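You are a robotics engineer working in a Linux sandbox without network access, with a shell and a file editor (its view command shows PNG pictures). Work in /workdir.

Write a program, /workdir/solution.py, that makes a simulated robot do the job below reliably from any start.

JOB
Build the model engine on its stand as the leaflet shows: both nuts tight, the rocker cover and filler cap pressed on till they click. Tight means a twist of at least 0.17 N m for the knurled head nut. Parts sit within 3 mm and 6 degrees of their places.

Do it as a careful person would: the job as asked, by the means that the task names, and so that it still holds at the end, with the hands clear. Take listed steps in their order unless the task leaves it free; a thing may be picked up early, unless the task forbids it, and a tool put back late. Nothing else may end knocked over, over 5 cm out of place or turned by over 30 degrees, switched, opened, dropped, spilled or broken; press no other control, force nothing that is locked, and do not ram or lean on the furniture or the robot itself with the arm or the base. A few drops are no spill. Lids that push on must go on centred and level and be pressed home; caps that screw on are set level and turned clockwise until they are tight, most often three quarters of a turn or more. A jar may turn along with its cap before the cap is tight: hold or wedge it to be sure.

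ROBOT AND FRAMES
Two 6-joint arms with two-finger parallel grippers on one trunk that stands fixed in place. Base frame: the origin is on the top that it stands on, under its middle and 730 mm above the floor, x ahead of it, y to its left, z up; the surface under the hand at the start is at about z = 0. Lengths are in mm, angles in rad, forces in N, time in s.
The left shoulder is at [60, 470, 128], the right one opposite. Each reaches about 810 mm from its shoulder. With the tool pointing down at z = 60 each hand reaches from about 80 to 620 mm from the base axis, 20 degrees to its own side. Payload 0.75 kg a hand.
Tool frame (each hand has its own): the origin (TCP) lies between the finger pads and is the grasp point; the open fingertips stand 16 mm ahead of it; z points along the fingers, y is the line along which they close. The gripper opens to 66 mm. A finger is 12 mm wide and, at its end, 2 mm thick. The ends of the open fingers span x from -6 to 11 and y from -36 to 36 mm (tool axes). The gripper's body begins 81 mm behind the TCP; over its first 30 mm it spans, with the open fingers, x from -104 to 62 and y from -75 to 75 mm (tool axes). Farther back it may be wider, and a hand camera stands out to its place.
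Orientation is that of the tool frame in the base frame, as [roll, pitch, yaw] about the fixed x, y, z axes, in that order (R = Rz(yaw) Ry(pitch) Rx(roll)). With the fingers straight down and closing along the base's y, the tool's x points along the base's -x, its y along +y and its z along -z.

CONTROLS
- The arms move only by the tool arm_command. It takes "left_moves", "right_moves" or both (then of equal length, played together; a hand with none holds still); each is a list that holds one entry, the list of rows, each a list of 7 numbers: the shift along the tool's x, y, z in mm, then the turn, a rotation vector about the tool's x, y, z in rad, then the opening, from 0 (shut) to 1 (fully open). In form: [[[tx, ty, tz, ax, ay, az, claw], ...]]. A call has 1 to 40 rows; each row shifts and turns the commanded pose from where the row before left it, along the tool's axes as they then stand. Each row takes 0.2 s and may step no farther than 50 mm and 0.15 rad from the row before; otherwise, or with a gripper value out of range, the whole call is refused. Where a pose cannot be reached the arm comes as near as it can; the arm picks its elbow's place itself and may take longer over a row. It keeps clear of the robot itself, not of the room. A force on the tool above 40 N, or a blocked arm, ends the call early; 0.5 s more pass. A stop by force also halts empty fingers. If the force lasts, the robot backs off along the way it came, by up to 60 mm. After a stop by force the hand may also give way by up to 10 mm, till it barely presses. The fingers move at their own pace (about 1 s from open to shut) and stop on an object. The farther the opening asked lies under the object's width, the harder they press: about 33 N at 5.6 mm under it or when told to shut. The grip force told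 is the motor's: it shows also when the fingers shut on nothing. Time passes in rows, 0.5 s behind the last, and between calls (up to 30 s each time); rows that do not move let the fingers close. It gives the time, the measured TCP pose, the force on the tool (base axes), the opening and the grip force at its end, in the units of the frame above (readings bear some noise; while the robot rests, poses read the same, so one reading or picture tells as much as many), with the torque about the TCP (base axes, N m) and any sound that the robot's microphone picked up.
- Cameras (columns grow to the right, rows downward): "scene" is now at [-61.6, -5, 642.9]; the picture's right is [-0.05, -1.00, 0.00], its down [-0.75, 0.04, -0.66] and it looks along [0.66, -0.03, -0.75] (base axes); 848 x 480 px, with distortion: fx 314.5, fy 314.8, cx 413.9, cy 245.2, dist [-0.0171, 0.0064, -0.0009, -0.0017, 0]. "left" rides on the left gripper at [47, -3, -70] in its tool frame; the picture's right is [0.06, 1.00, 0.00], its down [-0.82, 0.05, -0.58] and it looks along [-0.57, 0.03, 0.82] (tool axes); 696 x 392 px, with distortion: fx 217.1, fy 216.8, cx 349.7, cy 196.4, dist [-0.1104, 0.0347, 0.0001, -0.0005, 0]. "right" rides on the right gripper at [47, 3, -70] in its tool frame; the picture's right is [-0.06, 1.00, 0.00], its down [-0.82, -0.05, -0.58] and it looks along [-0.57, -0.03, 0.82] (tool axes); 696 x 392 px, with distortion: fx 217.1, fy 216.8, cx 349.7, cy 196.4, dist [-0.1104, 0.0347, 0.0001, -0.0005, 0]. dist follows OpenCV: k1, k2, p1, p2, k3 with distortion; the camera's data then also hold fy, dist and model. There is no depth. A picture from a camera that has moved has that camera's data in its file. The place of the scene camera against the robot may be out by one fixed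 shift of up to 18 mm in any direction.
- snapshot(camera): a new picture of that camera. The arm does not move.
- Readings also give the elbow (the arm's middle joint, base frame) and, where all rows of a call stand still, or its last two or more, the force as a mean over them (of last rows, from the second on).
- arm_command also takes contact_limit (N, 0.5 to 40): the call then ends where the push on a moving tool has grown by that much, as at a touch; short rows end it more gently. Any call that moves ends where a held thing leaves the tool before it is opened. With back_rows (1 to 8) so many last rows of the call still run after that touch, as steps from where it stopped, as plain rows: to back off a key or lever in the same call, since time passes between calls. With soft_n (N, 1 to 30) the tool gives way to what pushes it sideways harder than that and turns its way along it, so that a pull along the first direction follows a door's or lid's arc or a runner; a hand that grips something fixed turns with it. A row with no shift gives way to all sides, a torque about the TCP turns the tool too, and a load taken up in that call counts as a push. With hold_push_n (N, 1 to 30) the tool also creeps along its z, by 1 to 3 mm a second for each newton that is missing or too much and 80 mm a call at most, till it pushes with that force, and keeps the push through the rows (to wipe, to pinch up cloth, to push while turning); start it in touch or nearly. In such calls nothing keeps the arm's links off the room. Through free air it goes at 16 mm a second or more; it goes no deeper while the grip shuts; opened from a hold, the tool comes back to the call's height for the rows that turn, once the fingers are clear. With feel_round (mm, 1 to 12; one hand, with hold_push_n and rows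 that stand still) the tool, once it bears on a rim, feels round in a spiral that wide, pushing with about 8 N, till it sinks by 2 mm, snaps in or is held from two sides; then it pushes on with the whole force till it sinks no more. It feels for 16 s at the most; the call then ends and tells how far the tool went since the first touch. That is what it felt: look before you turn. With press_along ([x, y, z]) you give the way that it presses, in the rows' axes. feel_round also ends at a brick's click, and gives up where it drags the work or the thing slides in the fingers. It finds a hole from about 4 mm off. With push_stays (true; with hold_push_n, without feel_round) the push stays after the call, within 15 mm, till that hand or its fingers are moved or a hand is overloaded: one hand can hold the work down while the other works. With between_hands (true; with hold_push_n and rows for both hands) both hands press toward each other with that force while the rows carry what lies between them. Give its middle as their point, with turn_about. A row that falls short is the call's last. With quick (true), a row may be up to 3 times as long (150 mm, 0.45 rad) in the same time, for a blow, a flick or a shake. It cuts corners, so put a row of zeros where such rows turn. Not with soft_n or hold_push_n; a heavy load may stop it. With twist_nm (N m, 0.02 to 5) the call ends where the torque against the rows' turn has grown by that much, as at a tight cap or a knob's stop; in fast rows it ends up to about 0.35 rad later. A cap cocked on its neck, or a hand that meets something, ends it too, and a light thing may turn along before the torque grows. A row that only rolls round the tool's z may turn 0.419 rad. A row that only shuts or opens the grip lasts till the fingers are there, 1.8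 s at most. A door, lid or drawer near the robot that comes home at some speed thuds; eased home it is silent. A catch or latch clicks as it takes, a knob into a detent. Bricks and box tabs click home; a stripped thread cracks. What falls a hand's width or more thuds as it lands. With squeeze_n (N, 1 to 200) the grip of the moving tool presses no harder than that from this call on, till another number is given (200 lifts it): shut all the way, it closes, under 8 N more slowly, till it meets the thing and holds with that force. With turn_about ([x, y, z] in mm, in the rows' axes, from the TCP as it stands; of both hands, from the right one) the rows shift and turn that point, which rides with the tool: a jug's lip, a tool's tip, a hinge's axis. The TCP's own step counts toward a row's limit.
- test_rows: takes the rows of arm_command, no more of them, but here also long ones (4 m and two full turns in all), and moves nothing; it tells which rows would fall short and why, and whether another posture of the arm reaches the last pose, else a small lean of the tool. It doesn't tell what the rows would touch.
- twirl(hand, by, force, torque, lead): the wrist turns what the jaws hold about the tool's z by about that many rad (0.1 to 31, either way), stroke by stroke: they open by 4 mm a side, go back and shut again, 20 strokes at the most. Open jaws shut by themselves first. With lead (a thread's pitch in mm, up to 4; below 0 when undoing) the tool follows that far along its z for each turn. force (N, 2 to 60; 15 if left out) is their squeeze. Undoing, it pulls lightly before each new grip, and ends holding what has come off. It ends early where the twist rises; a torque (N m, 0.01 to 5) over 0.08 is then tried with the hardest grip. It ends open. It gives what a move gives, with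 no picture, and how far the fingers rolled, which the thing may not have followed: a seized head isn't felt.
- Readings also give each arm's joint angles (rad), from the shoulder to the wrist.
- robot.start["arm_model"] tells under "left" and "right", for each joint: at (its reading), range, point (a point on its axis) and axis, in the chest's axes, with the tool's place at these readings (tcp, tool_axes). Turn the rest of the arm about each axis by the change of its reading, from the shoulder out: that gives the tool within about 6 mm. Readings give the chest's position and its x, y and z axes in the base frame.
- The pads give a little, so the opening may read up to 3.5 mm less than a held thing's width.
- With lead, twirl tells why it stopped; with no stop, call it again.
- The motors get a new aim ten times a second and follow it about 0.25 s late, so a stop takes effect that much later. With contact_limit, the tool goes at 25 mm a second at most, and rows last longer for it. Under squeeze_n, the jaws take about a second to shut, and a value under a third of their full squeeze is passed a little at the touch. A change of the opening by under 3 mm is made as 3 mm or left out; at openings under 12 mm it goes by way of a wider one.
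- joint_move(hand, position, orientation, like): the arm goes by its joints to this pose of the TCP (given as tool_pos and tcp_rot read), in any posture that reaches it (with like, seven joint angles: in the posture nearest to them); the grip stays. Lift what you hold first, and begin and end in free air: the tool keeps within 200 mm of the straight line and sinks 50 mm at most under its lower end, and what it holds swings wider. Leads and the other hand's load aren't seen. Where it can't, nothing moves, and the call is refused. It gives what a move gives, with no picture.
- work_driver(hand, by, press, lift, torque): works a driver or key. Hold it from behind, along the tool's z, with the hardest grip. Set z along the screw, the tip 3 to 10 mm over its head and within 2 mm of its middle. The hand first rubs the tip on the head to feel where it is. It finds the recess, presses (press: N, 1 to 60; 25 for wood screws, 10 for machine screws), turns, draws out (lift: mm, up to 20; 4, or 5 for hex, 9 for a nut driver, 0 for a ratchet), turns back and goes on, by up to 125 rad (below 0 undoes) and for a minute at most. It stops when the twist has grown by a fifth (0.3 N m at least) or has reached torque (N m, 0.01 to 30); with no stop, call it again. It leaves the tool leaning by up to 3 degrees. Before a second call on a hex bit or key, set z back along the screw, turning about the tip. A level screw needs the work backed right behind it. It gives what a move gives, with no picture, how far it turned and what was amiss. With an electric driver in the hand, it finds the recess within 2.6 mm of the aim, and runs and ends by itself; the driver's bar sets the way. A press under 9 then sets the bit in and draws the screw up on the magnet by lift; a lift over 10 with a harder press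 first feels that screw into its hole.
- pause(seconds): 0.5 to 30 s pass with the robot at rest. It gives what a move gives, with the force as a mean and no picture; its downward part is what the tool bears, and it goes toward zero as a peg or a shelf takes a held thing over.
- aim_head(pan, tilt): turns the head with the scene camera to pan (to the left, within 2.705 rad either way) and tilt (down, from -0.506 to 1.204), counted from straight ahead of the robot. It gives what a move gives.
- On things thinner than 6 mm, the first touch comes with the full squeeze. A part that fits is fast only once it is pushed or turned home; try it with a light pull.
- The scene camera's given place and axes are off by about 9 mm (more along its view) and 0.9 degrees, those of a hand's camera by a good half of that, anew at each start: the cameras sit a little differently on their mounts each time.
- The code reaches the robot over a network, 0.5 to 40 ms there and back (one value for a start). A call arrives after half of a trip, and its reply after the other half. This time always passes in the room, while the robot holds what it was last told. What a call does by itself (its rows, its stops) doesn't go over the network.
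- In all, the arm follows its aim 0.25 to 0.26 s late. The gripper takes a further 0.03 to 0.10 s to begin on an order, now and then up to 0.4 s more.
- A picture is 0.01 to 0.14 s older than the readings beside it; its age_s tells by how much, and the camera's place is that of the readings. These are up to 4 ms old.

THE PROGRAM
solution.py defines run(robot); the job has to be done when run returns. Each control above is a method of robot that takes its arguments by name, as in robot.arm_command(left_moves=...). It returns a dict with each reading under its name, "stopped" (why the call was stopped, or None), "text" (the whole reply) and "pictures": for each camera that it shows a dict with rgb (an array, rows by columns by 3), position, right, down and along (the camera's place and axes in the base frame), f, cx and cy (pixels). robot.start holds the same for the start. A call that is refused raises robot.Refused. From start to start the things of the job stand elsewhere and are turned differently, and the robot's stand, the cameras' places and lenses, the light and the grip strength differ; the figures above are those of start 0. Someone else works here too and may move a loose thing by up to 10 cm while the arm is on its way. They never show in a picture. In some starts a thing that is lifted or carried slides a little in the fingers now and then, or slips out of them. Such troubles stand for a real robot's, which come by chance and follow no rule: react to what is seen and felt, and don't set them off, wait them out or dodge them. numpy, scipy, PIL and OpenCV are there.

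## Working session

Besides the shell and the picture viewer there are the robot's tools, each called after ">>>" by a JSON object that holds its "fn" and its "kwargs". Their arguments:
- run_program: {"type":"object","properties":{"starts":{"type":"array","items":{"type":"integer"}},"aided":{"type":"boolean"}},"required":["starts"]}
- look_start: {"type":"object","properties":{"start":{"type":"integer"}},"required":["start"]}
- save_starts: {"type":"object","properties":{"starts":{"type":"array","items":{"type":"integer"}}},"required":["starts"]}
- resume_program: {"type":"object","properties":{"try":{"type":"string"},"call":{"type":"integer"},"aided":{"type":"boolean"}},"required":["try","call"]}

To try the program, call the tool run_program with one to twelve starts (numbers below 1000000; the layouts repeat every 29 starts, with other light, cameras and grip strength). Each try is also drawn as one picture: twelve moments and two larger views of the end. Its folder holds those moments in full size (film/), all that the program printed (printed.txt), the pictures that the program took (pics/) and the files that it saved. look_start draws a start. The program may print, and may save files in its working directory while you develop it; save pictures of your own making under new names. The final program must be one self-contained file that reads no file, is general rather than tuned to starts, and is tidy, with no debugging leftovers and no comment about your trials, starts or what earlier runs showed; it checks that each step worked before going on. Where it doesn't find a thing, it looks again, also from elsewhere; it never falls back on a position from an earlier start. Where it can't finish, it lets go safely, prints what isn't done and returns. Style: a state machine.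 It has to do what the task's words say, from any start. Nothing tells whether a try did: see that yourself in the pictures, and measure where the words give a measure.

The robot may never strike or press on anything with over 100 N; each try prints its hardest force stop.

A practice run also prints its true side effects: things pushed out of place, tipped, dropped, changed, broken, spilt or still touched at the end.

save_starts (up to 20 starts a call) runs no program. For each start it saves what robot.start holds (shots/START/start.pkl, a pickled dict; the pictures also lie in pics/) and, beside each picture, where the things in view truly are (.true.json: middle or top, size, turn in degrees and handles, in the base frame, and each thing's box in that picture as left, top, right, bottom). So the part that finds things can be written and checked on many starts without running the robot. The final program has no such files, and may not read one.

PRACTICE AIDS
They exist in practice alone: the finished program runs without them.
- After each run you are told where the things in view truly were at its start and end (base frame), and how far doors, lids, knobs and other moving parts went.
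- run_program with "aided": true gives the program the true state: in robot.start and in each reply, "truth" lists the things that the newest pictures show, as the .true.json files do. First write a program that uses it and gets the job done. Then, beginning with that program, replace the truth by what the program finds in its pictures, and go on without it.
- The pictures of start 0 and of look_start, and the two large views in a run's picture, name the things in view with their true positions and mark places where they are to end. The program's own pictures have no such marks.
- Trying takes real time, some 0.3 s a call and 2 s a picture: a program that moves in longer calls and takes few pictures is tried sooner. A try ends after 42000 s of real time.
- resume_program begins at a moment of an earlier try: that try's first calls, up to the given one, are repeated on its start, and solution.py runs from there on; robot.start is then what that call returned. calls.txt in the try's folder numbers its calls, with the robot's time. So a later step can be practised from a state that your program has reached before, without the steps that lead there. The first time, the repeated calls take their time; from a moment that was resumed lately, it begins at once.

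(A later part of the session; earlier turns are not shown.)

```bash
cd /workdir && cat src/c_kit.py src/d_linkage.py
```

```text
from b_shape import *
# ----------------------------------------------------------------------------
# The kit. Each part's origin is the middle of its underside; the stand's lies
# under the middle of the engine, with x away from the radiator.
# ----------------------------------------------------------------------------

BOARD_TOP, FEET = 9.0, 4.0
BOARD_HALF = np.array([160.0, 380.0])
STUDS = (-56.0, 56.0)
BORES = (-37.5, -12.5, 12.5, 37.5)
PLATE = (-65, 65, -26, 26)
BASE_TOP, DECK_TOP, BLOCK_TOP, GASKET_TOP, HEAD_TOP, COVER_TOP, STUD_TOP = 16.0, 44.0, 86.0, 87.5, 107.5, 124.5, 121.0


def board_shape():
    s = Shape()
    s.rectangle(-160, 160, -380, 380, BOARD_TOP, (50, 110), NOT_GREEN)
    return s


def fixtures_shape():
    """What is fixed to the board: the radiator's holder and a peg."""
    s = Shape()
    s.box(52, 128, 314, 346, 0, 21)
    s.drum(38, -333, 5, 0, 23)
    return s


def leaflet_shape():
    """The card that leans back from its foot behind the board."""
    s = Shape()
    top = np.array([161.0, 0.0, 256.0])
    corners = [216 * Y, -216 * Y, top - 216 * Y, top + 216 * Y]
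    for i in range(4):
        s.line(corners[i], corners[(i + 1) % 4], 40, LIGHT)
    for step in range(24):
        s.box(top[0] * step / 24, top[0], -216, 216, 0, top[2] * (step + 1) / 24)
    return s


def robot_shape():
    """The feet of the arms and of the camera's mast, in the base frame."""
    s = Shape()
    for y in (-465, 470):
        s.drum(40, y, 122, 0, 25)
        s.drum(50, y, 75, 0, 170)
    s.drum(0, 0, 55, 0, 30)
    s.drum(-5, 0, 42, 0, 250)
    return s


def stand_shape():
    s = Shape()
    base = (-111.8, 95.8, -57.7, 57.7)
    s.box(*base, FEET, BASE_TOP)
    s.rectangle(*base, BASE_TOP, (40, 22), RED, 'far', 1.5)
    s.rectangle(*base, FEET, (40, 22), DARK, 'foot', 1.5)
    s.box(-109, -85, -33, 33, BASE_TOP, 26.2)
    s.rectangle(-109, -85, -33, 33, 26.2, (8, 22), LIGHT)
    s.rectangle(-104.4, -89.6, -28.3, 28.3, 26.2, (6, 20), DARK)
    s.drum(-52, -42, 13.6, BASE_TOP, 26.4)
    s.circle(-52, -42, 26.4, 13.6, 28, LIGHT)
    s.circle(-52, -42, 26.4, 10.0, 24, DARK)
    s.box(-66, 66, -26, 26, 40, DECK_TOP)
    s.box(-58, 58, -21, 21, BASE_TOP, DECK_TOP)
    for side in (-1, 1):
        s.line((-60, 25.8 * side, DECK_TOP), (60, 25.8 * side, DECK_TOP), 16, ANY)
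        for x in (-22, 40):
            s.rectangle(x - 5.7, x + 5.7, *sorted((31.6 * side, 18 * side)), 25.6, (4, 5), LIGHT)
    for x in STUDS:
        s.drum(x, 0, 2.8, DECK_TOP, STUD_TOP)
        s.rod(x, 0, DECK_TOP, 120, 2.75, 20, ANY)
    s.box(66, 78, -27, 27, 18, 72)
    s.box(78, 92, -21, 21, 24, 66)
    s.box(-72, -66, -16, 16, 24, 82)
    s.box(-82, -77, -23, 23, 42, 86)
    return s


def block_shape():
    s = Shape()
    s.box(*PLATE, 0, 42)
    s.rectangle(*PLATE, 42, (36, 16), RED)
    s.rectangle(*PLATE, 0.2, (30, 14), RED, 'foot')
    s.uprights(*PLATE, 0, 42, 12, RED)
    for x in BORES:
        s.circle(x, 0, 42, 10.3, 24, DARK)
    for x in STUDS:
        s.circle(x, 0, 42, 3.5, 12, DARK)
    s.patch(lattice((-50, -25, 0, 25, 50), (-19, 19), [42]), Z, SCARLET)
    for side in (-1, 1):
        s.patch(lattice((-50, -25, 0, 25, 50), [26 * side], (8, 34)), side * Y, SCARLET)
    return s


def gasket_shape():
    s = Shape()
    s.box(*PLATE, -0.5, 1.5)
    s.rectangle(*PLATE, 1.5, (36, 16), RED, 'far')
    s.rectangle(*PLATE, 0.5, (36, 16), RED, 'foot')
    for x in BORES:
        s.circle(x, 0, 1.5, 10.25, 24, ANY)
    for x in STUDS:
        s.circle(x, 0, 1.5, 3.45, 12, ANY)
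    s.patch(lattice((-50, -25, 0, 25, 50), (-19, 19), [1.5]), Z, COPPER)
    return s


def head_shape():
    s = Shape()
    s.box(*PLATE, 0, 20)
    s.rectangle(*PLATE, 20, (36, 16), LIGHT)
    s.uprights(*PLATE, 0, 20, 5, ANY)
    s.rectangle(*PLATE, 0, (20, 10), ANY, 'foot')
    for x in STUDS:
        s.circle(x, 0, 20, 3.55, 14, DARK)
    rail = (-33.4, 33.4, -11.4, 11.4)
    s.box(*rail, 19, 27)
    s.rectangle(*rail, 27, (24, 10), DARK, 'far')
    s.rectangle(*rail, 20, (24, 10), DARK, 'foot')
    s.drum(0, 44, 9.4, 8, 28)
    s.drum(0, 44, 5.3, 27, 38)
    s.rod(0, 44, 13, 28, 9.4, 8, YELLOW)
    s.rod(0, 44, 29, 38, 5.3, 4, YELLOW)
    s.circle(0, 44, 28, 9.4, 18, YELLOW, 'far')
    s.circle(0, 44, 38, 5.3, 16, ANY)
    s.box(-24, 24, 26, 40, 8, 15)
    s.drum(28, -38.5, 7.7, 3, 15.5)
    s.drum(28, -38.5, 4, 14, 27)
    s.rod(28, -38.5, 3, 15.5, 7.7, 5, RED)
    s.circle(28, -38.5, 15.5, 7.7, 18, RED, 'far')
    s.circle(28, -38.5, 27, 4, 14, ANY)
    s.box(-31, 31, -43, -26, 4, 12)
    s.patch(lattice((-45, 0, 45), (-19, 19), [20]), Z, GREY)
    s.patch((0, 44, 28) + 7 * ring(6), Z, BRASS)
    return s


def cover_shape():
    s = Shape()
    body = (-39, 39, -17, 17)
    s.box(*body, 0, 17)
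    s.rectangle(*body, 17, (30, 14), RED, 'far', 1.5)
    s.rectangle(*body, 0, (30, 14), RED, 'foot', 1.5)
    s.uprights(*body, 1, 16, 5, RED, 1.5)
    s.drum(0, 0, 4.3, 16, 23)
    s.circle(0, 0, 22.6, 4.3, 16, ANY, 'far')
    s.circle(0, 0, 17, 4.3, 16, ANY, 'band')
    s.rod(0, 0, 17, 22.6, 4.3, 3, ANY)
    s.patch(lattice((-36, -8, 8, 36), (-14, 14), [17]), Z, SCARLET)
    return s


def radiator_shape():
    s = Shape()
    tank, core = (-6.7, 6.7, -28, 28), (-6.1, 6.1, -27.1, 27.1)
    s.box(*tank, 73.5, 86.5)
    s.drum(0, 0, 4, 85, 90)
    s.rectangle(*tank, 86.5, (6, 22), YELLOW, 'far', 2)
    s.rectangle(*tank, 73.5, (6, 22), YELLOW, 'foot', 2)
    s.uprights(*tank, 74.5, 85.5, 4, YELLOW, 2)
    s.box(*core, 0, 75)
    s.uprights(*core, 13, 73.5, 16, ANY)
    s.rectangle(*core, 12, (4, 16), BLUE, 'foot')
    s.box(*tank, 1, 11)
    s.rectangle(*tank, 0, (4, 16), YELLOW, 'foot', 2)
    s.patch(lattice([0], (-22, -11, 11, 22), [86.5]), Z, BRASS)
    return s


def piston_shape():
    s = Shape()
    s.drum(0, 0, 10, 0, 23.6)
    s.circle(0, 0, 23.4, 5.46, 24, DARK)
    s.circle(0, 0, 24, 9.9, 28, ANY, 'far', 1.0)
    s.circle(0, 0, 21.4, 9.9, 24, LIGHT, 'band')
    s.rod(0, 0, 1, 23, 9.7, 6, ANY)
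    s.circle(0, 0, 0, 9.9, 16, ANY, 'foot', 1.0)
    s.circle(0, 0, 15.8, 9.9, 16, DARK, 'band')
    s.patch(24 * Z + 2.5 * ring(8), Z, BROWN)
    s.sleeve((5, 12), 10, GREY)
    return s


def lying_piston_shape():
    """Polished faces that stand upright mirror the table, so a fallen part shows other edges."""
    s = Shape()
    s.drum(0, 0, 9, 0, 23.6)
    s.rod(0, 0, 0, 23, 9.15, 14, LIGHT)
    s.circle(0, 0, 0.5, 9.5, 32, LIGHT, 'band')
    s.circle(0, 0, 16.5, 9.5, 20, DARK, 'band')
    s.circle(0, 0, 23.5, 9.5, 32, DARK, 'band')
    s.sleeve((5, 12), 10, GREY)
    s.ribs = np.arange(15.5, 21.5, 0.5)
    return s


def filter_shape():
    s = Shape()
    s.drum(0, 0, 9.8, 0, 31)
    s.drum(0, 0, 7, 29, 34)
    s.circle(0, 0, 33.7, 9.6, 28, BLUE, 'far', 3.5)
    s.rod(0, 0, 1, 18, 9.6, 8, BLUE)
    s.rod(0, 0, 24.3, 30, 9.6, 4, BLUE)
    s.circle(0, 0, 24.3, 9.7, 24, DARK, 'band')
    s.circle(0, 0, 18.1, 10, 24, LIGHT, 'band')
    s.circle(0, 0, 0.3, 9.6, 24, BLUE, 'foot', 1.0)
    s.patch(34 * Z + 3 * ring(4), Z, NAVY)
    s.sleeve((4, 13, 28), 9.7, NAVY)
    return s


def nut_shape():
    s = Shape()
    s.drum(0, 0, 11.4, 4, 14)
    s.drum(0, 0, 6.5, 0, 6)
    s.circle(0, 0, 14, 11.2, 32, YELLOW, 'far', 0.5)
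    s.circle(0, 0, 14, 3.0, 16, DARK)
    s.rod(0, 0, 5, 13, 11.3, 4, YELLOW)
    s.circle(0, 0, 4.4, 11.2, 28, YELLOW, 'foot', 0.5)
    s.circle(0, 0, 0, 3.0, 16, DARK, 'under')
    s.circle(0, 0, 0, 6.5, 16, ANY, 'band')
    s.patch(14 * Z + 8 * ring(6), Z, BRASS)
    s.patch(4 * Z + 9 * ring(6), -Z, BRASS)
    s.sleeve([9], 11.3, BRASS)
    return s


def cap_shape():
    s = Shape()
    s.drum(0, 0, 8.4, 0, 13.5)
    s.circle(0, 0, 14, 8.2, 28, YELLOW, 'far', 1.5)
    s.rod(0, 0, 2, 12, 8.3, 6, YELLOW)
    s.circle(0, 0, 1.2, 8.3, 28, YELLOW, 'foot', 0.5)
    s.circle(0, 0, 0, 4.3, 16, DARK, 'under')
    s.patch(14 * Z + np.vstack([0 * ring(4), 4 * ring(4)]), Z, BRASS)
    s.sleeve([7], 8.3, BRASS)
    return s


def stack_shape():
    s = Shape()
    s.drum(0, 0, 7.5, 0, 22)
    s.drum(0, 0, 9, 20, 45)
    s.drum(0, 0, 5.5, 43, 60)
    s.circle(0, 0, 60, 4.1, 18, DARK)
    s.circle(0, 0, 60, 5.55, 18, ANY, 'far')
    s.rod(0, 0, 50, 60, 5.55, 4, ANY)
    s.rod(0, 0, 21, 45, 8.9, 10, ANY)
    s.circle(0, 0, 45, 9, 24, ANY)
    s.rod(0, 0, 0, 16, 7.45, 6, ANY)
    s.circle(0, 0, 0, 7.45, 14, ANY, 'foot')
    s.sleeve((8, 28, 38, 55), 5.5, GREY)
    return s


def lying_stack_shape():
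    s = Shape()
    s.drum(0, 0, 5, 0, 60)
    for low, high, r in ((0, 16, 6.5), (21, 45, 7.3), (50, 60, 4.6)):
        s.rod(0, 0, low, high, r, (high - low) // 2, LIGHT)
    s.circle(0, 0, 0, 7, 20, LIGHT, 'band')
    s.circle(0, 0, 60, 5, 20, DARK, 'band')
    s.sleeve((8, 28, 38, 55), 5.5, GREY)
    s.ribs = np.r_[16:21:0.5, 45:50:0.5]
    return s


def cleaner_shape():
    s = Shape()
    s.drum(0, 0, 20.2, 0, 15)
    s.drum(0, 0, 12, 13, 17)
    s.circle(0, 0, 14.7, 21, 48, ANY, 'far', 1.0)
    s.circle(0, 0, 13.4, 21, 48, LIGHT, 'band')
    s.circle(0, 0, 0, 20.2, 36, DARK, 'foot')
    s.rod(0, 0, 0, 12, 20.2, 4, DARK)
    s.patch(16 * Z + 15 * ring(10), Z, GREY)
    s.sleeve([6], 20, GREY)
    return s


TIP, WIDEST = 16.5, 66.0
FINGER_TIP = np.array([[8.5, 0.3, 17.1], [-1.5, 0.0, 16.2]])
FINGER_ROOT = np.array([[18.6, 25.5, -36.5], [-25.4, 6.7, -49.2]])
FINGER_WINDOW = np.array([[5.3, 4.9, -20.9], [9.5, 6.9, -43.0], [21.8, 7.2, -55.8], [2.8, 6.9, -55.9]])


def fingers_shape(width):
    """The outlines of both fingers in the tool frame, as their own camera sees them."""
    s = Shape()
    for a, b, count in ((FINGER_ROOT[0], FINGER_TIP[0], 24), (*FINGER_TIP, 6), (FINGER_TIP[1], FINGER_ROOT[1], 24),
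                        (*FINGER_WINDOW[:2], 8), (*FINGER_WINDOW[2:], 8)):
        a, b = a + Y * width / 2, b + Y * width / 2
        s.line(a, b, count, DARK)
        s.line(b * (1, -1, 1), a * (1, -1, 1), count, DARK)
    return s


def finger_points(width, side, back=0.0):
    """Points over one finger, which widens and thickens from its tip; back widens it away from the camera."""
    depth, across, through = lattice(np.r_[0:20:4, 20:64:7, 95], np.linspace(0, 1, 5), np.linspace(0, 1, 3)).T
    low, high = np.maximum(-1.5 - back - 0.365 * depth, -27), np.interp(depth, (0, 53, 66), (8.5, 18.6, 28))
    inner, outer = 0.1 * depth, np.interp(depth, (0, 54), (2, 26))
    return np.c_[low + (high - low) * across, side * (width / 2 + inner + (outer - inner) * through), TIP - depth]


def palm_shape():
    """The gripper behind its fingers: rail, camera, bracket and wrist."""
    s = Shape()
    s.box(-38, 30, -77, 77, -102, -78)
    s.box(30, 62, -13, 13, -90, -66)
    s.box(-106, -38, -24, 24, -138, -95)
    s.box(-36, 36, -36, 36, -225, -102)
    return s


@dataclass(eq=False)
class Kind:
    """What there is to know of one sort of part."""
    name: str
    shape: Shape
    height: float
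    ways: int               # in how many turns about z it looks the same
    width: float = 0        # between the fingers
    pinch: float = 0        # the height at which they take it
    lowest: float = 0       # how far down its side their tips may reach
    host: str = ''          # what it goes onto
    seats: tuple = ()       # its places there
    depth: float = 0        # how far it slides in
    rest: float = 0         # how far over its seat it is let go
    clicks: bool = False
    squeeze: float = 200
    lying: Shape = None

    @cached_property
    def size(self):
        return length(self.shape.corners[:, :2]).max()

    def shape_at(self, world):
        return self.lying if self.lying and abs(world[2, 2]) < 0.7 else self.shape

    @cached_property
    def alike(self):
        return [spin(2 * np.pi * i / self.ways) for i in range(self.ways)]

    def most_like(self, world, model):
        """Of the poses that look the same as a given one, the nearest to a model."""
        if self.ways == ROUND:
            return pose(world[:3, 3], rot(swing(model[:3, 2], world[:3, 2])) @ model[:3, :3])
        return max((world @ turn for turn in self.alike), key=lambda m: m[:3, 0] @ model[:3, 0])


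def on_studs(height, xs=(0,)):
    return dict(host='stand', seats=tuple((x, 0, height) for x in xs), depth=STUD_TOP - height)


ROUND = 24
KINDS = [  # in the order of the leaflet
    Kind('radiator', radiator_shape(), 90, 2, 56, 79, 74, 'stand', ((-97, 0, BASE_TOP),), 10.3),
    Kind('oil filter', filter_shape(), 34, ROUND, 20, 25, 20, 'stand', ((-52, -42, BASE_TOP),), 10.6),
    Kind('block', block_shape(), 42, 2, 52, 31, 21, **on_studs(DECK_TOP)),
    Kind('piston', piston_shape(), 24, ROUND, 20, 16, 11, 'block', tuple((x, 0, 10) for x in BORES), 32, rest=22,
         lying=lying_piston_shape()),
    Kind('gasket', gasket_shape(), 1.5, 2, 52, 0.7, -5, **on_studs(BLOCK_TOP), rest=5, squeeze=12),
    Kind('head', head_shape(), 27, 1, 23, 24, 20.5, **on_studs(GASKET_TOP)),
    Kind('nut', nut_shape(), 14, ROUND, 23, 9, 3, **on_studs(HEAD_TOP, STUDS), rest=5.5),
    Kind('rocker cover', cover_shape(), 17, 2, 34, 9, 3, 'head', ((0, 0, 20),), 7, clicks=True),
    Kind('filler cap', cap_shape(), 14, ROUND, 17, 7, 3, 'rocker cover', ((0, 0, 17),), 6, clicks=True),
    Kind('exhaust stack', stack_shape(), 60, ROUND, 18, 33, 25, 'head', ((28, -38.5, 15.5),), 11.5,
         lying=lying_stack_shape()),
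    Kind('air cleaner', cleaner_shape(), 18, ROUND, 41, 8, 3, 'head', ((0, 44, 28),), 10),
]
STAND = Kind('stand', stand_shape(), 60, 1, 52, 42, 36)
BOARD = Kind('board', board_shape(), BOARD_TOP, 2)
LEAFLET = Kind('leaflet', leaflet_shape(), 256, 1)
PALM, FIXTURES, ROBOT = palm_shape(), fixtures_shape(), robot_shape()
from c_kit import *
# ----------------------------------------------------------------------------
# Arm kinematics
# ----------------------------------------------------------------------------

FLANGE = rot(-90 * DEG * Y) @ DOWN


class Linkage:
    """Waist, shoulder, elbow and a roll-pitch-roll wrist; all angles are zero with the arm straight up."""

    def __init__(self, model, chest):
        points = np.array(model['point']) + chest
        self.shoulder = points[1]
        self.links = length(np.diff([points[1], points[3], points[5], model['tcp'] + chest], axis=0))

    def chain(self, q):
        """The tool's pose, and a point on each joint's axis with that axis."""
        waist = rot(q[0] * Z)
        fore = waist @ rot((q[1] + q[2] - np.pi / 2) * Y)
        rolled = fore @ rot(q[3] * X)
        hand = rolled @ rot(q[4] * Y) @ rot(q[5] * X)
        elbow = self.shoulder + self.links[0] * waist @ (np.sin(q[1]), 0, np.cos(q[1]))
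        wrist = elbow + self.links[1] * fore[:, 0]
        tool = pose(wrist + self.links[2] * hand[:, 0], hand @ FLANGE)
        return (tool, np.array([self.shoulder, self.shoulder, elbow, wrist, wrist, wrist]),
                np.array([Z, waist[:, 1], waist[:, 1], fore[:, 0], rolled[:, 1], hand[:, 0]]))

    def tool(self, q):
        return self.chain(q)[0]

    def jacobian(self, q):
        """The tool's twist in its own frame for a turn of each joint."""
        tool, points, axes = self.chain(q)
        return np.hstack([cross(axes, tool[:3, 3] - points) @ tool[:3, :3], axes @ tool[:3, :3]]).T

    def levers(self, q):
        """The hand's lever for gravity about each joint, in units of the forearm's length."""
        tool, points, axes = self.chain(q)
        return (cross(apply(tool, -110 * Z) - points, -Z) * axes).sum(1) / self.links[1]

    def angles(self, tool):
        """The joint angles for a pose; the elbow is straight where it is out of reach."""
        upper, fore, hand = self.links
        wrist = apply(tool, -hand * Z) - self.shoulder
        elbow = np.arccos(np.clip((wrist @ wrist - upper ** 2 - fore ** 2) / (2 * upper * fore), -1, 1))
        shoulder = (np.arctan2(length(wrist[:2]), wrist[2])
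                    - np.arctan2(fore * np.sin(elbow), upper + fore * np.cos(elbow)))
        m = (rot(bearing(wrist) * Z) @ rot((shoulder + elbow - np.pi / 2) * Y)).T @ tool[:3, :3] @ FLANGE.T
        return np.array([bearing(wrist), shoulder, elbow, np.arctan2(m[1, 0], -m[2, 0]),
                         np.arccos(np.clip(m[0, 0], -1, 1)), np.arctan2(m[0, 1], m[0, 2])])
```

```bash
cd /workdir && cat src/e_belief.py src/f_picture.py
```

```text
from d_linkage import *
# ----------------------------------------------------------------------------
# Belief: one Kalman filter over the arms' errors, the cameras' mounts and the parts
# ----------------------------------------------------------------------------

STATES = 180


def spread(shift, turn):
    """Standard deviations of a twist from mm and degrees, each one number or three."""
    return np.r_[np.broadcast_to(shift, 3), np.broadcast_to(turn, 3) * DEG]


class Belief:
    def __init__(self):
        self.cover = np.zeros((STATES, STATES))
        self.members = []

    def enrol(self, member, count):
        first = self.members[-1].slots.stop if self.members else 0
        self.members.append(member)
        return slice(first, first + count)

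    def forget(self, slots, sigma):
        self.cover[slots] = self.cover[:, slots] = 0
        self.cover[slots, slots] = np.diag(np.square(sigma))

    def between(self, outer, inner):
        """The pose of one frame in another, and its twist for a change of each state."""
        (a, da), (b, db) = outer.locate(), inner.locate()
        relative = inverse(a) @ b
        return relative, db - adjoint(inverse(relative)) @ da

    def doubt(self, outer, inner):
        slope = self.between(outer, inner)[1]
        return slope @ self.cover @ slope.T

    def update(self, slope, weight, pull):
        """Takes in a measurement of slope @ state, given as its weight and weight @ innovation."""
        gain = self.cover @ slope.T @ np.linalg.inv(np.eye(len(pull)) + weight @ slope @ self.cover @ slope.T)
        change = gain @ pull
        self.cover -= gain @ weight @ (slope @ self.cover)
        self.cover = (self.cover + self.cover.T) / 2
        for member in self.members:
            member.correct(change[member.slots])


class Ground:
    world = np.eye(4)

    def locate(self):
        return self.world, np.zeros((6, STATES))

    def relax(self):
        pass


GROUND = Ground()


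class Frame:
    """An uncertain pose that rides on another frame."""

    def __init__(self, belief, parent=GROUND, local=np.eye(4), sigma=np.zeros(6)):
        self.belief, self.slots = belief, belief.enrol(self, 6)
        self.put(parent, local, sigma)

    def put(self, parent, local, sigma):
        self.parent, self.local = parent, local
        self.belief.forget(self.slots, sigma)

    def correct(self, change):
        self.local = self.local @ nudge(change)

    @property
    def world(self):
        return self.parent.world @ self.local

    def locate(self):
        outer, slope = self.parent.locate()
        slope = adjoint(inverse(self.local)) @ slope
        slope[:, self.slots] += np.eye(6)
        return outer @ self.local, slope

    def hand_to(self, parent):
        self.local, slope = self.belief.between(parent, self)
        self.parent = parent
        carry = np.eye(STATES)
        carry[self.slots] = slope
        self.belief.cover = carry @ self.belief.cover @ carry.T

    def loosen(self, sigma, about=np.eye(4)):
        """Allows for a move since it was last seen, along and about the axes of a pose in its own frame."""
        root = adjoint(about) * sigma
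        self.belief.cover[self.slots, self.slots] += root @ root.T

    def pin(self, outer, relative, sigma, about=np.eye(4)):
        """Takes in that it stands at a pose in another frame, to within sigma."""
        now, slope = self.belief.between(outer, self)
        weight = np.diag(1 / np.square(sigma))
        self.belief.update(adjoint(inverse(about)) @ slope, weight,
                           weight @ twist_of(inverse(now @ about) @ relative @ about))


class TrueTool:
    """Where the fingers really are: the motors' angles plus fixed offsets, sag under gravity and play."""

    OFFSET = np.array([1.2, 1.2, 1.5, 2.5, 2.5, 2.5]) * DEG
    SAG = np.array([0, 0.3, 0.4, 1.0, 1.0, 0]) * DEG
    PLAY = np.array([0.05, 0.05, 0.07, 0.2, 0.2, 0.12]) * DEG

    def __init__(self, belief, linkage):
        self.belief, self.linkage = belief, linkage
        self.base = Frame(belief, sigma=spread(0.7, 0.1))
        self.slots = belief.enrol(self, 18)
        self.errors, self.motors = np.zeros((3, 6)), np.zeros(6)
        belief.forget(self.slots, np.r_[self.OFFSET, self.SAG, self.PLAY])

    def correct(self, change):
        self.errors += change.reshape(3, 6)

    def moved_to(self, motors):
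        if np.abs(motors - self.motors).max() > 1e-6:
            self.motors, self.errors[2] = motors, 0
            self.belief.forget(slice(self.slots.stop - 6, self.slots.stop), self.PLAY)

    def relax(self):
        """Lets the errors be learnt afresh to some degree."""
        self.belief.cover[self.slots, self.slots] += np.diag(np.r_[0.1 * self.OFFSET, 0.1 * self.SAG, self.PLAY] ** 2)

    def error_at(self, q):
        return self.errors[0] + self.errors[1] * self.linkage.levers(q) + self.errors[2]

    def world_at(self, motors):
        return self.base.world @ self.linkage.tool(motors + self.error_at(motors))

    @property
    def world(self):
        return self.world_at(self.motors)

    def locate(self):
        q = self.motors + self.error_at(self.motors)
        tool, jacobian = self.linkage.tool(q), self.linkage.jacobian(q)
        base, slope = self.base.locate()
        slope = adjoint(inverse(tool)) @ slope
        slope[:, self.slots] = np.hstack([jacobian, jacobian * self.linkage.levers(self.motors), jacobian])
        return base @ tool, slope

    def motors_for(self, world):
        """The motor angles that truly put the tool at a pose."""
        q = self.linkage.angles(inverse(self.base.world) @ world)
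        return q - self.error_at(q - self.errors[0])
from e_belief import *
# ----------------------------------------------------------------------------
# Pictures, and fitting a shape to one
# ----------------------------------------------------------------------------


def sample(image, pixels, how=cv2.INTER_LINEAR):
    return cv2.remap(image, np.asarray(pixels, np.float32), None, how, borderMode=cv2.BORDER_REPLICATE)


def contrast(change, inks):
    """How strongly a change of colour goes the way of each ink."""
    return np.where(inks == ANY, 0.8 * np.sqrt(np.einsum('...c,...c', change, change)),
                    1.7 * np.einsum('...c,...c', change, INKS[inks].astype(np.float32)))


class Picture:
    def __init__(self, data):
        self.rgb = cv2.GaussianBlur(np.asarray(data['rgb'], np.float32), (0, 0), 0.6)
        self.focal = np.array([data['f'], data.get('fy', data['f'])])
        self.middle = np.array([data['cx'], data['cy']])
        self.dist = np.array(data.get('dist', np.zeros(5)), float)
        self.size = np.array(self.rgb.shape[1::-1])
        self.blocked = np.zeros(self.rgb.shape[:2], np.uint8)
        self.slopes = {}

    def project(self, points):
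        x, y = (np.clip(points[..., i] / np.maximum(points[..., 2], 1e-3), -4, 4) for i in (0, 1))
        k1, k2, p1, p2, k3 = self.dist
        r = x * x + y * y
        radial = 1 + r * (k1 + r * (k2 + r * k3))
        return np.stack([x * radial + 2 * p1 * x * y + p2 * (r + 2 * x * x),
                         y * radial + 2 * p2 * x * y + p1 * (r + 2 * y * y)], -1) * self.focal + self.middle

    def rays(self, pixels):
        flat = (np.reshape(pixels, (-1, 1, 2)) - self.middle) / self.focal
        flat = cv2.undistortPointsIter(flat, np.eye(3), self.dist, None, None, (cv2.TERM_CRITERIA_COUNT, 30, 0))
        return np.c_[flat[:, 0], np.ones(len(flat))]

    def shows(self, points):
        """Which points of the camera's frame are in the picture and not behind the robot."""
        pixels = self.project(points)
        inside = (points[..., 2] > 10) & (pixels > 4).all(-1) & (pixels < self.size - 5).all(-1)
        column, row = pixels[inside].round().astype(int).T
        inside[inside] = self.blocked[row, column] == 0
        return inside

    def paint(self, mask, corners, grow=0):
        """Marks where a convex piece shows."""
        corners = corners[corners[:, 2] > 1]
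        if len(corners) > 2:
            hull = cv2.convexHull((8 * np.clip(self.project(corners), -3000, 3000)).round().astype(np.int32))
            cv2.fillConvexPoly(mask, hull, 1, shift=3)
            if grow:
                cv2.polylines(mask, [hull], True, 1, 2 * grow, shift=3)

    def slope(self, blur):
        if blur not in self.slopes:
            soft = cv2.GaussianBlur(np.sqrt(self.rgb), (0, 0), blur)
            self.slopes[blur] = [cv2.Sobel(soft, -1, 1 - i, i, scale=np.hypot(blur, 1) / 8) for i in (0, 1)]
        return self.slopes[blur]

    def edge_offsets(self, pixels, normals, inks, reach):
        """How far along each normal the likeliest edge lies, and how clear it is (0 to 1)."""
        steps = np.arange(-2 * np.ceil(reach + 1), 2 * np.ceil(reach + 1) + 1) / 2
        track = pixels[:, None] + normals[:, None] * steps[:, None]
        aside = normals[:, None, ::-1] * (1, -1)
        colour = sum(sample(self.rgb, track + k * aside, cv2.INTER_CUBIC) for k in (-1, 0, 1)) / 3
        fall = np.maximum(contrast(colour[:, :-2] - colour[:, 2:], inks[:, None]), 0)
        before, at, after = fall[:, :-2], fall[:, 1:-1], fall[:, 2:]
        merit = np.sqrt(at) * np.exp(-0.5 * (steps[2:-2] / reach) ** 2) * ((at > before) & (at >= after))
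        best = np.arange(len(pixels)), merit.argmax(1)
        between = (before - after)[best] / np.minimum((before - 2 * at + after)[best], -1e-6) / 4
        clear = np.clip((at[best] - 3) / (3 + 0.07 * colour.mean((1, 2))), 0, 1) * (merit[best] > 0)
        return steps[2:-2][best[1]] + np.clip(between, -0.5, 0.5), clear


class Outline:
    """A shape's visible edge points in a picture, and how they move with a twist of the shape."""

    def __init__(self, picture, shape, relative, others):
        eye = inverse(relative)[:3, 3]
        points, shown = shape.edges(eye)
        shown &= picture.shows(apply(relative, points))
        shown[shown] = ~shape.hides(points[shown] + unit(eye - points[shown]), eye, -0.7)
        for other, placed, grow in others:
            into = inverse(placed)
            shown[shown] = ~other.hides(apply(into @ relative, points[shown] + 2 * unit(eye - points[shown])),
                                        into[:3, 3], grow)
        self.picture, self.points, self.rows = picture, points[shown], shape.rows[shown]
        self.inks = self.rows[:, 13].astype(int)
        self.place(relative)

    def place(self, relative):
        seen = apply(relative, self.points)
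        self.pixels = self.picture.project(seen)
        shift = (self.picture.project(seen + 0.01 * relative[:3, :3].T[:, None]) - self.pixels).transpose(1, 2, 0) * 100
        self.motion = np.concatenate([shift, cross(self.points[:, None], shift)], 2)
        self.normals = unit(np.einsum('nij,nj->ni', shift, self.rows[:, 3:6]))[:, ::-1] * (-1, 1)
        self.scale = self.picture.focal[0] / length(seen)

    def scores(self, pixels, pick, blur):
        """How well the picked points lie on edges of their kind, for many sets of pixels."""
        gx, gy = (sample(g, pixels) for g in self.picture.slope(blur))
        nx, ny = self.normals[pick].astype(np.float32).T[..., None]
        askew = gx * ny - gy * nx
        along = contrast(-gx * nx - gy * ny, self.inks[pick]) - 0.7 * np.sqrt(np.einsum('...c,...c', askew, askew))
        return np.clip(along / 0.8, 0, 1).mean(1)


def widened(doubt):
    return 1.5 * doubt + np.diag(spread(0.6, 0.4) ** 2)


class Fit:
    """A shape drawn onto the edges of a picture from a first guess, and held back by a prior."""

    FEWEST = 14
    good = False

    def __init__(self, picture, shape, prior, doubt, guess, others, reaches):
        self.relative, self.share, self.count, self.surprise = guess, 0.0, 0, 0.0
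        stiffness = np.linalg.inv(widened(doubt))
        for turn, reach in enumerate(reaches):
            if turn % 2 == 0:
                self.outline = outline = Outline(picture, shape, self.relative, others)
                self.count = len(outline.points)
                if self.count < self.FEWEST:
                    return
                edge = np.unique(outline.rows[:, 14], return_inverse=True)[1]
                noise = 0.3 ** 2 + np.bincount(edge)[edge] / 3 * (0.2 ** 2 + (0.1 * outline.scale) ** 2)
            outline.place(self.relative)
            offsets, clear = picture.edge_offsets(outline.pixels, outline.normals, outline.inks, reach)
            slope = np.einsum('ni,nij->nj', outline.normals, outline.motion)
            drift, step = twist_of(inverse(prior) @ self.relative), np.zeros(6)
            for tolerance in reach * np.array([1.0, 0.6, 0.5]):
                trust = clear / (1 + ((offsets - slope @ step) / tolerance) ** 2) ** 2 / noise
                self.weight, pull = slope.T @ (slope * trust[:, None]), slope.T @ (trust * offsets)
                step = np.linalg.solve(self.weight + stiffness, pull - stiffness @ drift)
            self.relative = self.relative @ nudge(step)
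        self.shift = twist_of(inverse(prior) @ self.relative)
        self.pull = (self.weight + stiffness) @ self.shift
        self.hits = clear * np.exp(-0.5 * ((offsets - slope @ step) / (0.55 + 0.1 * outline.scale)) ** 2)
        self.share = self.hits.mean()
        self.allow_for_flaws()
        change = np.linalg.solve(np.eye(6) + self.weight @ doubt, self.pull)
        self.surprise = np.sqrt(max(change @ doubt @ change, 0))

    def allow_for_flaws(self):
        """No shape is exact, so its pose is trusted only so far, and less where few of its edges agree."""
        middle = self.outline.points.mean(0)
        size = np.sqrt(((self.outline.points - middle) ** 2).sum(1).mean())
        slip = (0.05 + 0.1 / self.outline.scale.mean()) / max(self.share, 0.1)
        view = inverse(self.relative)[:3, 3] - middle
        root = adjoint(pose(middle)) @ np.c_[np.diag([1, 1, 1] + [2 / size] * 3), np.r_[0.7 * view / size, NIL]] * slip
        damping = np.linalg.inv(np.eye(6) + self.weight @ root @ root.T)
        self.weight, self.pull = damping @ self.weight, damping @ self.pull


def best_fit(picture, shape, prior, doubt, others):
    """Tries a grid of poses over all that the prior allows, and refines the best few."""
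    outline = Outline(picture, shape, prior, others)
    count = len(outline.points)
    if count < Fit.FEWEST:
        return Fit(picture, shape, prior, doubt, prior, others, (1.5,))
    sizes, axes = np.linalg.eigh(widened(doubt))
    root = axes * np.sqrt(np.maximum(sizes, 0))
    _, sway, modes = np.linalg.svd(outline.motion.reshape(-1, 6) @ root / np.sqrt(count), full_matrices=False)
    if sway[0] < 1.3:
        return Fit(picture, shape, prior, doubt, prior, others, (3, 2, 1.5))
    step = 1.5
    while np.prod(2 * np.round(2.7 * sway / step) + 1) > 6000:
        step *= 1.15
    levels = [np.arange(-n, n + 1) * step for n in np.round(2.7 * sway / step)]
    grid = lattice(*levels)
    grid = grid[length(grid / (sway + 1e-9)) < 3.4]
    twists = grid / (sway + 1e-9) @ modes @ root.T
    pick = np.unique(np.linspace(0, count - 1, 110).astype(int))
    moved = outline.points[pick] @ Rotation.from_rotvec(twists[:, 3:]).as_matrix().transpose(0, 2, 1)
    scores = outline.scores(picture.project(apply(prior, moved + twists[:, None, :3])), pick, max(1, round(step / 2.5)))
    scores -= 0.003 * length(grid / (sway + 1e-9)) ** 2
    fits, top = [], scores.max()
    while not fits or (len(fits) < 3 and scores.max() > max(0.75 * top, 0)):
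        best = scores.argmax()
        fits.append(Fit(picture, shape, prior, doubt, prior @ nudge(twists[best]), others,
                        (step + 2, step + 1, 3, 2, 1.5)))
        scores[length(grid - grid[best]) < 2.1 * step] = -1
    return max(fits, key=lambda fit: fit.share * min(1, fit.count / (0.7 * count)) - 0.003 * fit.surprise ** 2)
```

```bash
cd /workdir && cat src/g_arm.py src/h_world.py
```

```text
from f_picture import *
# ----------------------------------------------------------------------------
# One arm: moving it in spite of friction, and what it feels
# ----------------------------------------------------------------------------


def camera_pose(data):
    axes = Rotation.from_matrix(np.array([data['right'], data['down'], data['along']]).T).as_matrix()
    return pose(data['position'], axes)


class Stopped(Exception):
    """A move ended early, or did not get where it should."""


class Arm:
    STIFFNESS = np.array([45, 265, 227, 80, 75, 12]) * 1e3
    BAND, BAND_PER_LEVER = np.array([3, 4, 7, 3, 1.5, 4.5]) / 1e3, np.array([0, 6, 0, 0, 0, 0]) / 1e3
    DROOP_PER_LEVER = np.array([0, -11, -11, 0, 0, 0]) / 1e3
    WRIST_REACH, ELBOW_ASIDE = 601.0, 545.0

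    def __init__(self, robot, side, belief):
        start = robot.start
        self.robot, self.side = robot, side
        self.linkage = Linkage(start['arm_model'][side], np.array(start['chest position']))
        self.tool = TrueTool(belief, self.linkage)
        self.heard = ''
        self.read(start)
        self.mount = inverse(self.reading) @ camera_pose(start['pictures'][side])
        self.camera = Frame(belief, self.tool, self.mount, spread((3, 3, 7), 0.35))
        self.aim, self.aim_known = self.motors, False
        self.bias = np.zeros(6)
        self.opening, self.calibrated = WIDEST, False

    def read(self, reply):
        self.reply = reply
        self.stands_at(pose(reply[self.side + '_tool_pos'],
                            Rotation.from_euler('xyz', reply[self.side + '_tcp_rot']).as_matrix()))
        self.width = reply[self.side + '_width']
        self.force, self.moment = (np.array(reply[self.side + name]) for name in ('_wrist_force', '_moment'))
        self.heard += str(reply.get('heard') or '')

    def stands_at(self, reading):
        self.reading, self.motors = reading, self.linkage.angles(reading)
        self.tool.moved_to(self.motors)

    def strain(self, world):
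        """How near a pose lies to the arm's limits: 0 when easy, over 1 when out of reach."""
        q = self.tool.motors_for(world)
        stretch = length(apply(world, -self.linkage.links[2] * Z) - self.linkage.shoulder)
        elbow = self.linkage.shoulder[1] + self.linkage.links[0] * np.sin(q[1]) * np.sin(q[0])
        room = ((self.WRIST_REACH - stretch) / 25, (self.ELBOW_ASIDE + elbow) / 30, (2.75 - q[2]) / 0.3,
                (2.0 - abs(q[3])) / 0.5, (2.15 - q[4]) / 0.05, (q[4] - 0.2) / 0.3, (2.95 - abs(q[5])) / 0.4)
        return max(0.0, 1 - min(room))

    def friction(self, q):
        """The middle and half the width of the band in which the aim may lead a joint without moving it."""
        levers = self.linkage.levers(q)
        return self.bias + self.DROOP_PER_LEVER * levers, self.BAND + self.BAND_PER_LEVER * np.abs(levers)

    def take_aim(self, aim):
        """Sets the aim outright, after a control that has moved it by itself."""
        tool = self.linkage.tool(aim)
        try:
            self.read(self.robot.joint_move(hand=self.side, position=tool[:3, 3].tolist(),
                                            orientation=Rotation.from_matrix(tool[:3, :3]).as_euler('xyz').tolist()))
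            self.aim, self.aim_known = aim, not self.reply['stopped']
        except self.robot.Refused:
            self.aim_known = False
        if not self.aim_known:
            self.aim = self.motors

    @property
    def claw(self):
        return float(np.clip(self.opening / WIDEST, 0, 1))

    def play(self, rows, **how):
        """Runs rows, and tells why they were stopped."""
        for first in range(0, len(rows), 40):
            self.read(self.robot.arm_command(**{self.side + '_moves': [rows[first:first + 40]]}, **how))
            if self.reply['stopped']:
                self.aim, self.aim_known = self.motors, False
                break
        return self.reply['stopped']

    def rows_to(self, aims):
        rows = []
        for aim in aims:
            a, b = self.linkage.tool(self.aim), self.linkage.tool(aim)
            step = twist_of(inverse(a) @ b)
            count = int(max(length(step[:3]) / 48, length(step[3:]) / 0.145)) + 1
            way = [blend(a, b, i / count) for i in range(count + 1)]
            rows += [twist_of(inverse(c) @ d).tolist() + [self.claw] for c, d in zip(way, way[1:])]
            self.aim = aim
        return rows

    def send(self, aims, still=0):
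        if self.play(self.rows_to(aims + aims[-1:] * still)):
            raise Stopped(self.reply['stopped'])

    def aims_for(self, way):
        """Aims that lead each joint along a way of motor angles by as much as its friction takes."""
        if not self.aim_known:
            self.take_aim(self.motors + self.friction(self.motors)[0])
        lead, last, aims = 0, self.motors, []
        for q in way:
            middle, band = self.friction(q)
            lead, last = np.clip(lead + (q - last) / 0.0015, -1, 1), q
            aims.append(q + middle + lead * band)
        return aims

    def follow(self, way, still=0):
        """Moves through free air, and learns from where the joints come to rest."""
        before = way[-2] if len(way) > 1 else self.motors
        self.send(self.aims_for(way), still)
        if length(self.linkage.tool(way[-1])[:3, 3] - self.reading[:3, 3]) > 30:
            self.aim, self.aim_known = self.motors, False
            raise Stopped('the arm fell short')
        middle, band = self.friction(self.motors)
        lead = self.aim - self.motors - middle
        moved = np.abs(way[-1] - before) > 0.002
        self.bias += np.where(moved, 0.6 * (lead - band * np.sign(way[-1] - before)), lead - np.clip(lead, -band, band))
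        self.bias = np.clip(self.bias, -0.025, 0.025)

    def straight_way(self, goal, stride):
        here = self.tool.world
        step = twist_of(inverse(here) @ goal)
        count = int(max(length(step[:3]) / stride, length(step[3:]) / 0.1) * 1.5) + 1
        return [self.tool.motors_for(blend(here, goal, s))
                for s in np.sin(np.linspace(0, np.pi / 2, count + 1)[1:]) ** 2]

    def go(self, goal, stride=25.0, still=0):
        self.follow(self.straight_way(goal, stride), still)

    def come_down(self, goal):
        """Comes to a pose afresh from above, as friction does not let the joints make a small step."""
        self.follow([self.tool.motors_for(pose(height * Z) @ goal) for height in (10, 10, 5, 2, 0)])

    def creep(self, goal, stride=4.0):
        """Moves towards a pose as far as what it touches lets it."""
        self.send(self.aims_for(self.straight_way(goal, stride)), 1)

    def press(self, force, point):
        """Leads the joints by as much as it takes to press with a force at a point of the tool."""
        slack, = self.aims_for([self.motors])
        force = self.tool.world[:3, :3].T @ force
        lead = self.linkage.jacobian(self.motors).T @ np.r_[force, cross(point, force)] / self.STIFFNESS
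        self.send([(self.aim + slack + lead) / 2, slack + lead], 2)

    def jaws(self, opening, squeeze=200):
        """Lets the arm go slack, and then moves the fingers."""
        rows = self.rows_to(self.aims_for([self.motors]))
        self.opening = opening
        if self.play(rows + [[0.0] * 6 + [self.claw]], squeeze_n=squeeze):
            raise Stopped(self.reply['stopped'])

    def roll(self, angle, **how):
        """Turns the hand about its own axis to an angle of the last joint, and tells why it was stopped."""
        self.aims_for([])
        by = float(angle - self.aim[5])
        count = int(abs(by) / 0.41) + 1
        self.aim = np.r_[self.aim[:5], angle]
        return self.play([[0.0] * 5 + [by / count, self.claw]] * count, **how)
from g_arm import *
# ----------------------------------------------------------------------------
# The world: where the parts are believed to be, kept up to date by looking
# ----------------------------------------------------------------------------


NUDGED, SHIFTED = spread((3, 3, 0.3), (0.2, 0.2, 2)), spread((30, 30, 0.5), (0.3, 0.3, 10))


class Part(Frame):
    def __init__(self, belief, kind):
        super().__init__(belief)
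        self.kind, self.name = kind, kind.name
        self.found = self.mounted = False

    @property
    def shape(self):
        return self.kind.shape_at(self.world)

    @property
    def middle(self):
        return apply(self.world, self.kind.height / 2 * Z)

    @property
    def held(self):
        return isinstance(self.parent, TrueTool)


class View:
    """A picture with the camera that took it."""

    def __init__(self, world, camera, data):
        self.world, self.camera, self.picture = world, camera, Picture(data)
        self.fits = {}
        into = inverse(camera.world)
        for arm in world.arms:
            tool = into @ arm.tool.world
            pieces = [apply(tool, finger_points(arm.width, side)) for side in (-1, 1)]
            if arm.camera is not camera:
                pieces += [apply(tool, corners) for corners in PALM.pieces()]
                joints = apply(into, arm.linkage.chain(arm.motors)[1])
                pieces += [(joints[i:i + 2, None] + lattice(*[(-28, 28)] * 3)).reshape(-1, 3) for i in (1, 2)]
            for corners in pieces:
                self.picture.paint(self.picture.blocked, corners, 4)

    def others(self, part):
        into = inverse(self.camera.world)
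        return [(other.shape, into @ other.world, 1.0) for other in self.world.present() if other is not part]

    def match(self, part, leeway=None):
        """Fits a part where it is believed to be, with more leeway if it may have moved."""
        belief = self.world.belief
        relative, slope = belief.between(self.camera, part)
        doubt = slope @ belief.cover @ slope.T + (0 if leeway is None else np.diag(leeway ** 2))
        fit = self.fits[part] = best_fit(self.picture, part.shape, relative, doubt, self.others(part))
        return fit

    def shows(self, part):
        return part in self.fits and self.fits[part].good

    def track(self, part, leeway=None, need=0.4):
        """Takes in where a part shows, and tells whether it did."""
        fit, moved = self.match(part), False
        if leeway is not None and fit.count >= Fit.FEWEST and (fit.share < 0.7 or fit.surprise > 4):
            loose = self.match(part, leeway)
            if loose.share > (1.0 if fit.surprise > 4.5 else 1.15) * fit.share:
                fit, moved = loose, True
        self.fits[part] = fit
        fit.good = bool(fit.share > need + 0.1 * (fit.surprise > 4.5))
        if not fit.good:
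            return False
        belief = self.world.belief
        if moved:
            part.loosen(leeway)
        if fit.surprise > 4.5:
            belief.cover[part.slots, part.slots] += np.outer(fit.shift, fit.shift) / 4
            self.camera.loosen(spread(0.05, 0.03))
            self.camera.parent.relax()
        belief.update(belief.between(self.camera, part)[1], fit.weight, fit.pull)
        return True


class World:
    def __init__(self, robot):
        self.robot, self.belief = robot, Belief()
        self.arms = [Arm(robot, side, self.belief) for side in ('left', 'right')]
        self.scene, self.whites = Frame(self.belief), {}
        self.board, self.leaflet, self.stand = (Part(self.belief, kind) for kind in (BOARD, LEAFLET, STAND))
        self.parts = [Part(self.belief, kind) for kind in KINDS for _ in kind.seats]
        for arm in self.arms:
            self.check_mount(arm, robot.start['pictures'][arm.side])

    def present(self):
        return [part for part in [self.stand] + self.parts if part.found]

    def named(self, name):
        return next(part for part in [self.stand] + self.parts if part.name == name)

    def check_mount(self, arm, data):
        """Learns how a hand camera really sits from where its own fingers show."""
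        relative, slope = self.belief.between(arm.camera, arm.tool)
        fit = best_fit(Picture(data), fingers_shape(arm.width), relative, slope @ self.belief.cover @ slope.T, ())
        if fit.share > 0.6:
            self.belief.update(slope, fit.weight, fit.pull)
        return fit.share > 0.6

    def view(self, arm=None):
        name = arm.side if arm else 'scene'
        data = self.robot.snapshot(camera=name)['pictures'][name]
        if arm:
            arm.stands_at(camera_pose(data) @ inverse(arm.mount))
        return View(self, arm.camera if arm else self.scene, data)

    def look(self, arm, *focus):
        """Takes a picture, and takes in the parts in focus, each with its leeway, and then the large ones nearby."""
        view = self.view(arm)
        for part, leeway in focus:
            view.track(part, leeway)
        for part in self.present():
            near = arm is None or length(part.middle - view.camera.world[:3, 3]) < 300
            if near and part.kind.ways != ROUND and not part.held and part not in view.fits:
                view.track(part, None, 0.5)
        return view

    def floor_at(self, place):
        return BOARD_TOP * (np.abs(apply(inverse(self.board.world), place)[..., :2]) < BOARD_HALF).all(-1)

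    def edge_near(self, place):
        """The way out over the board's nearest edge, and how far beyond it a place lies."""
        local = apply(inverse(self.board.world), place)[:2]
        beyond = np.abs(local) - BOARD_HALF
        return self.board.world[:3, beyond.argmax()] * np.sign(local[beyond.argmax()]), beyond.max()
```

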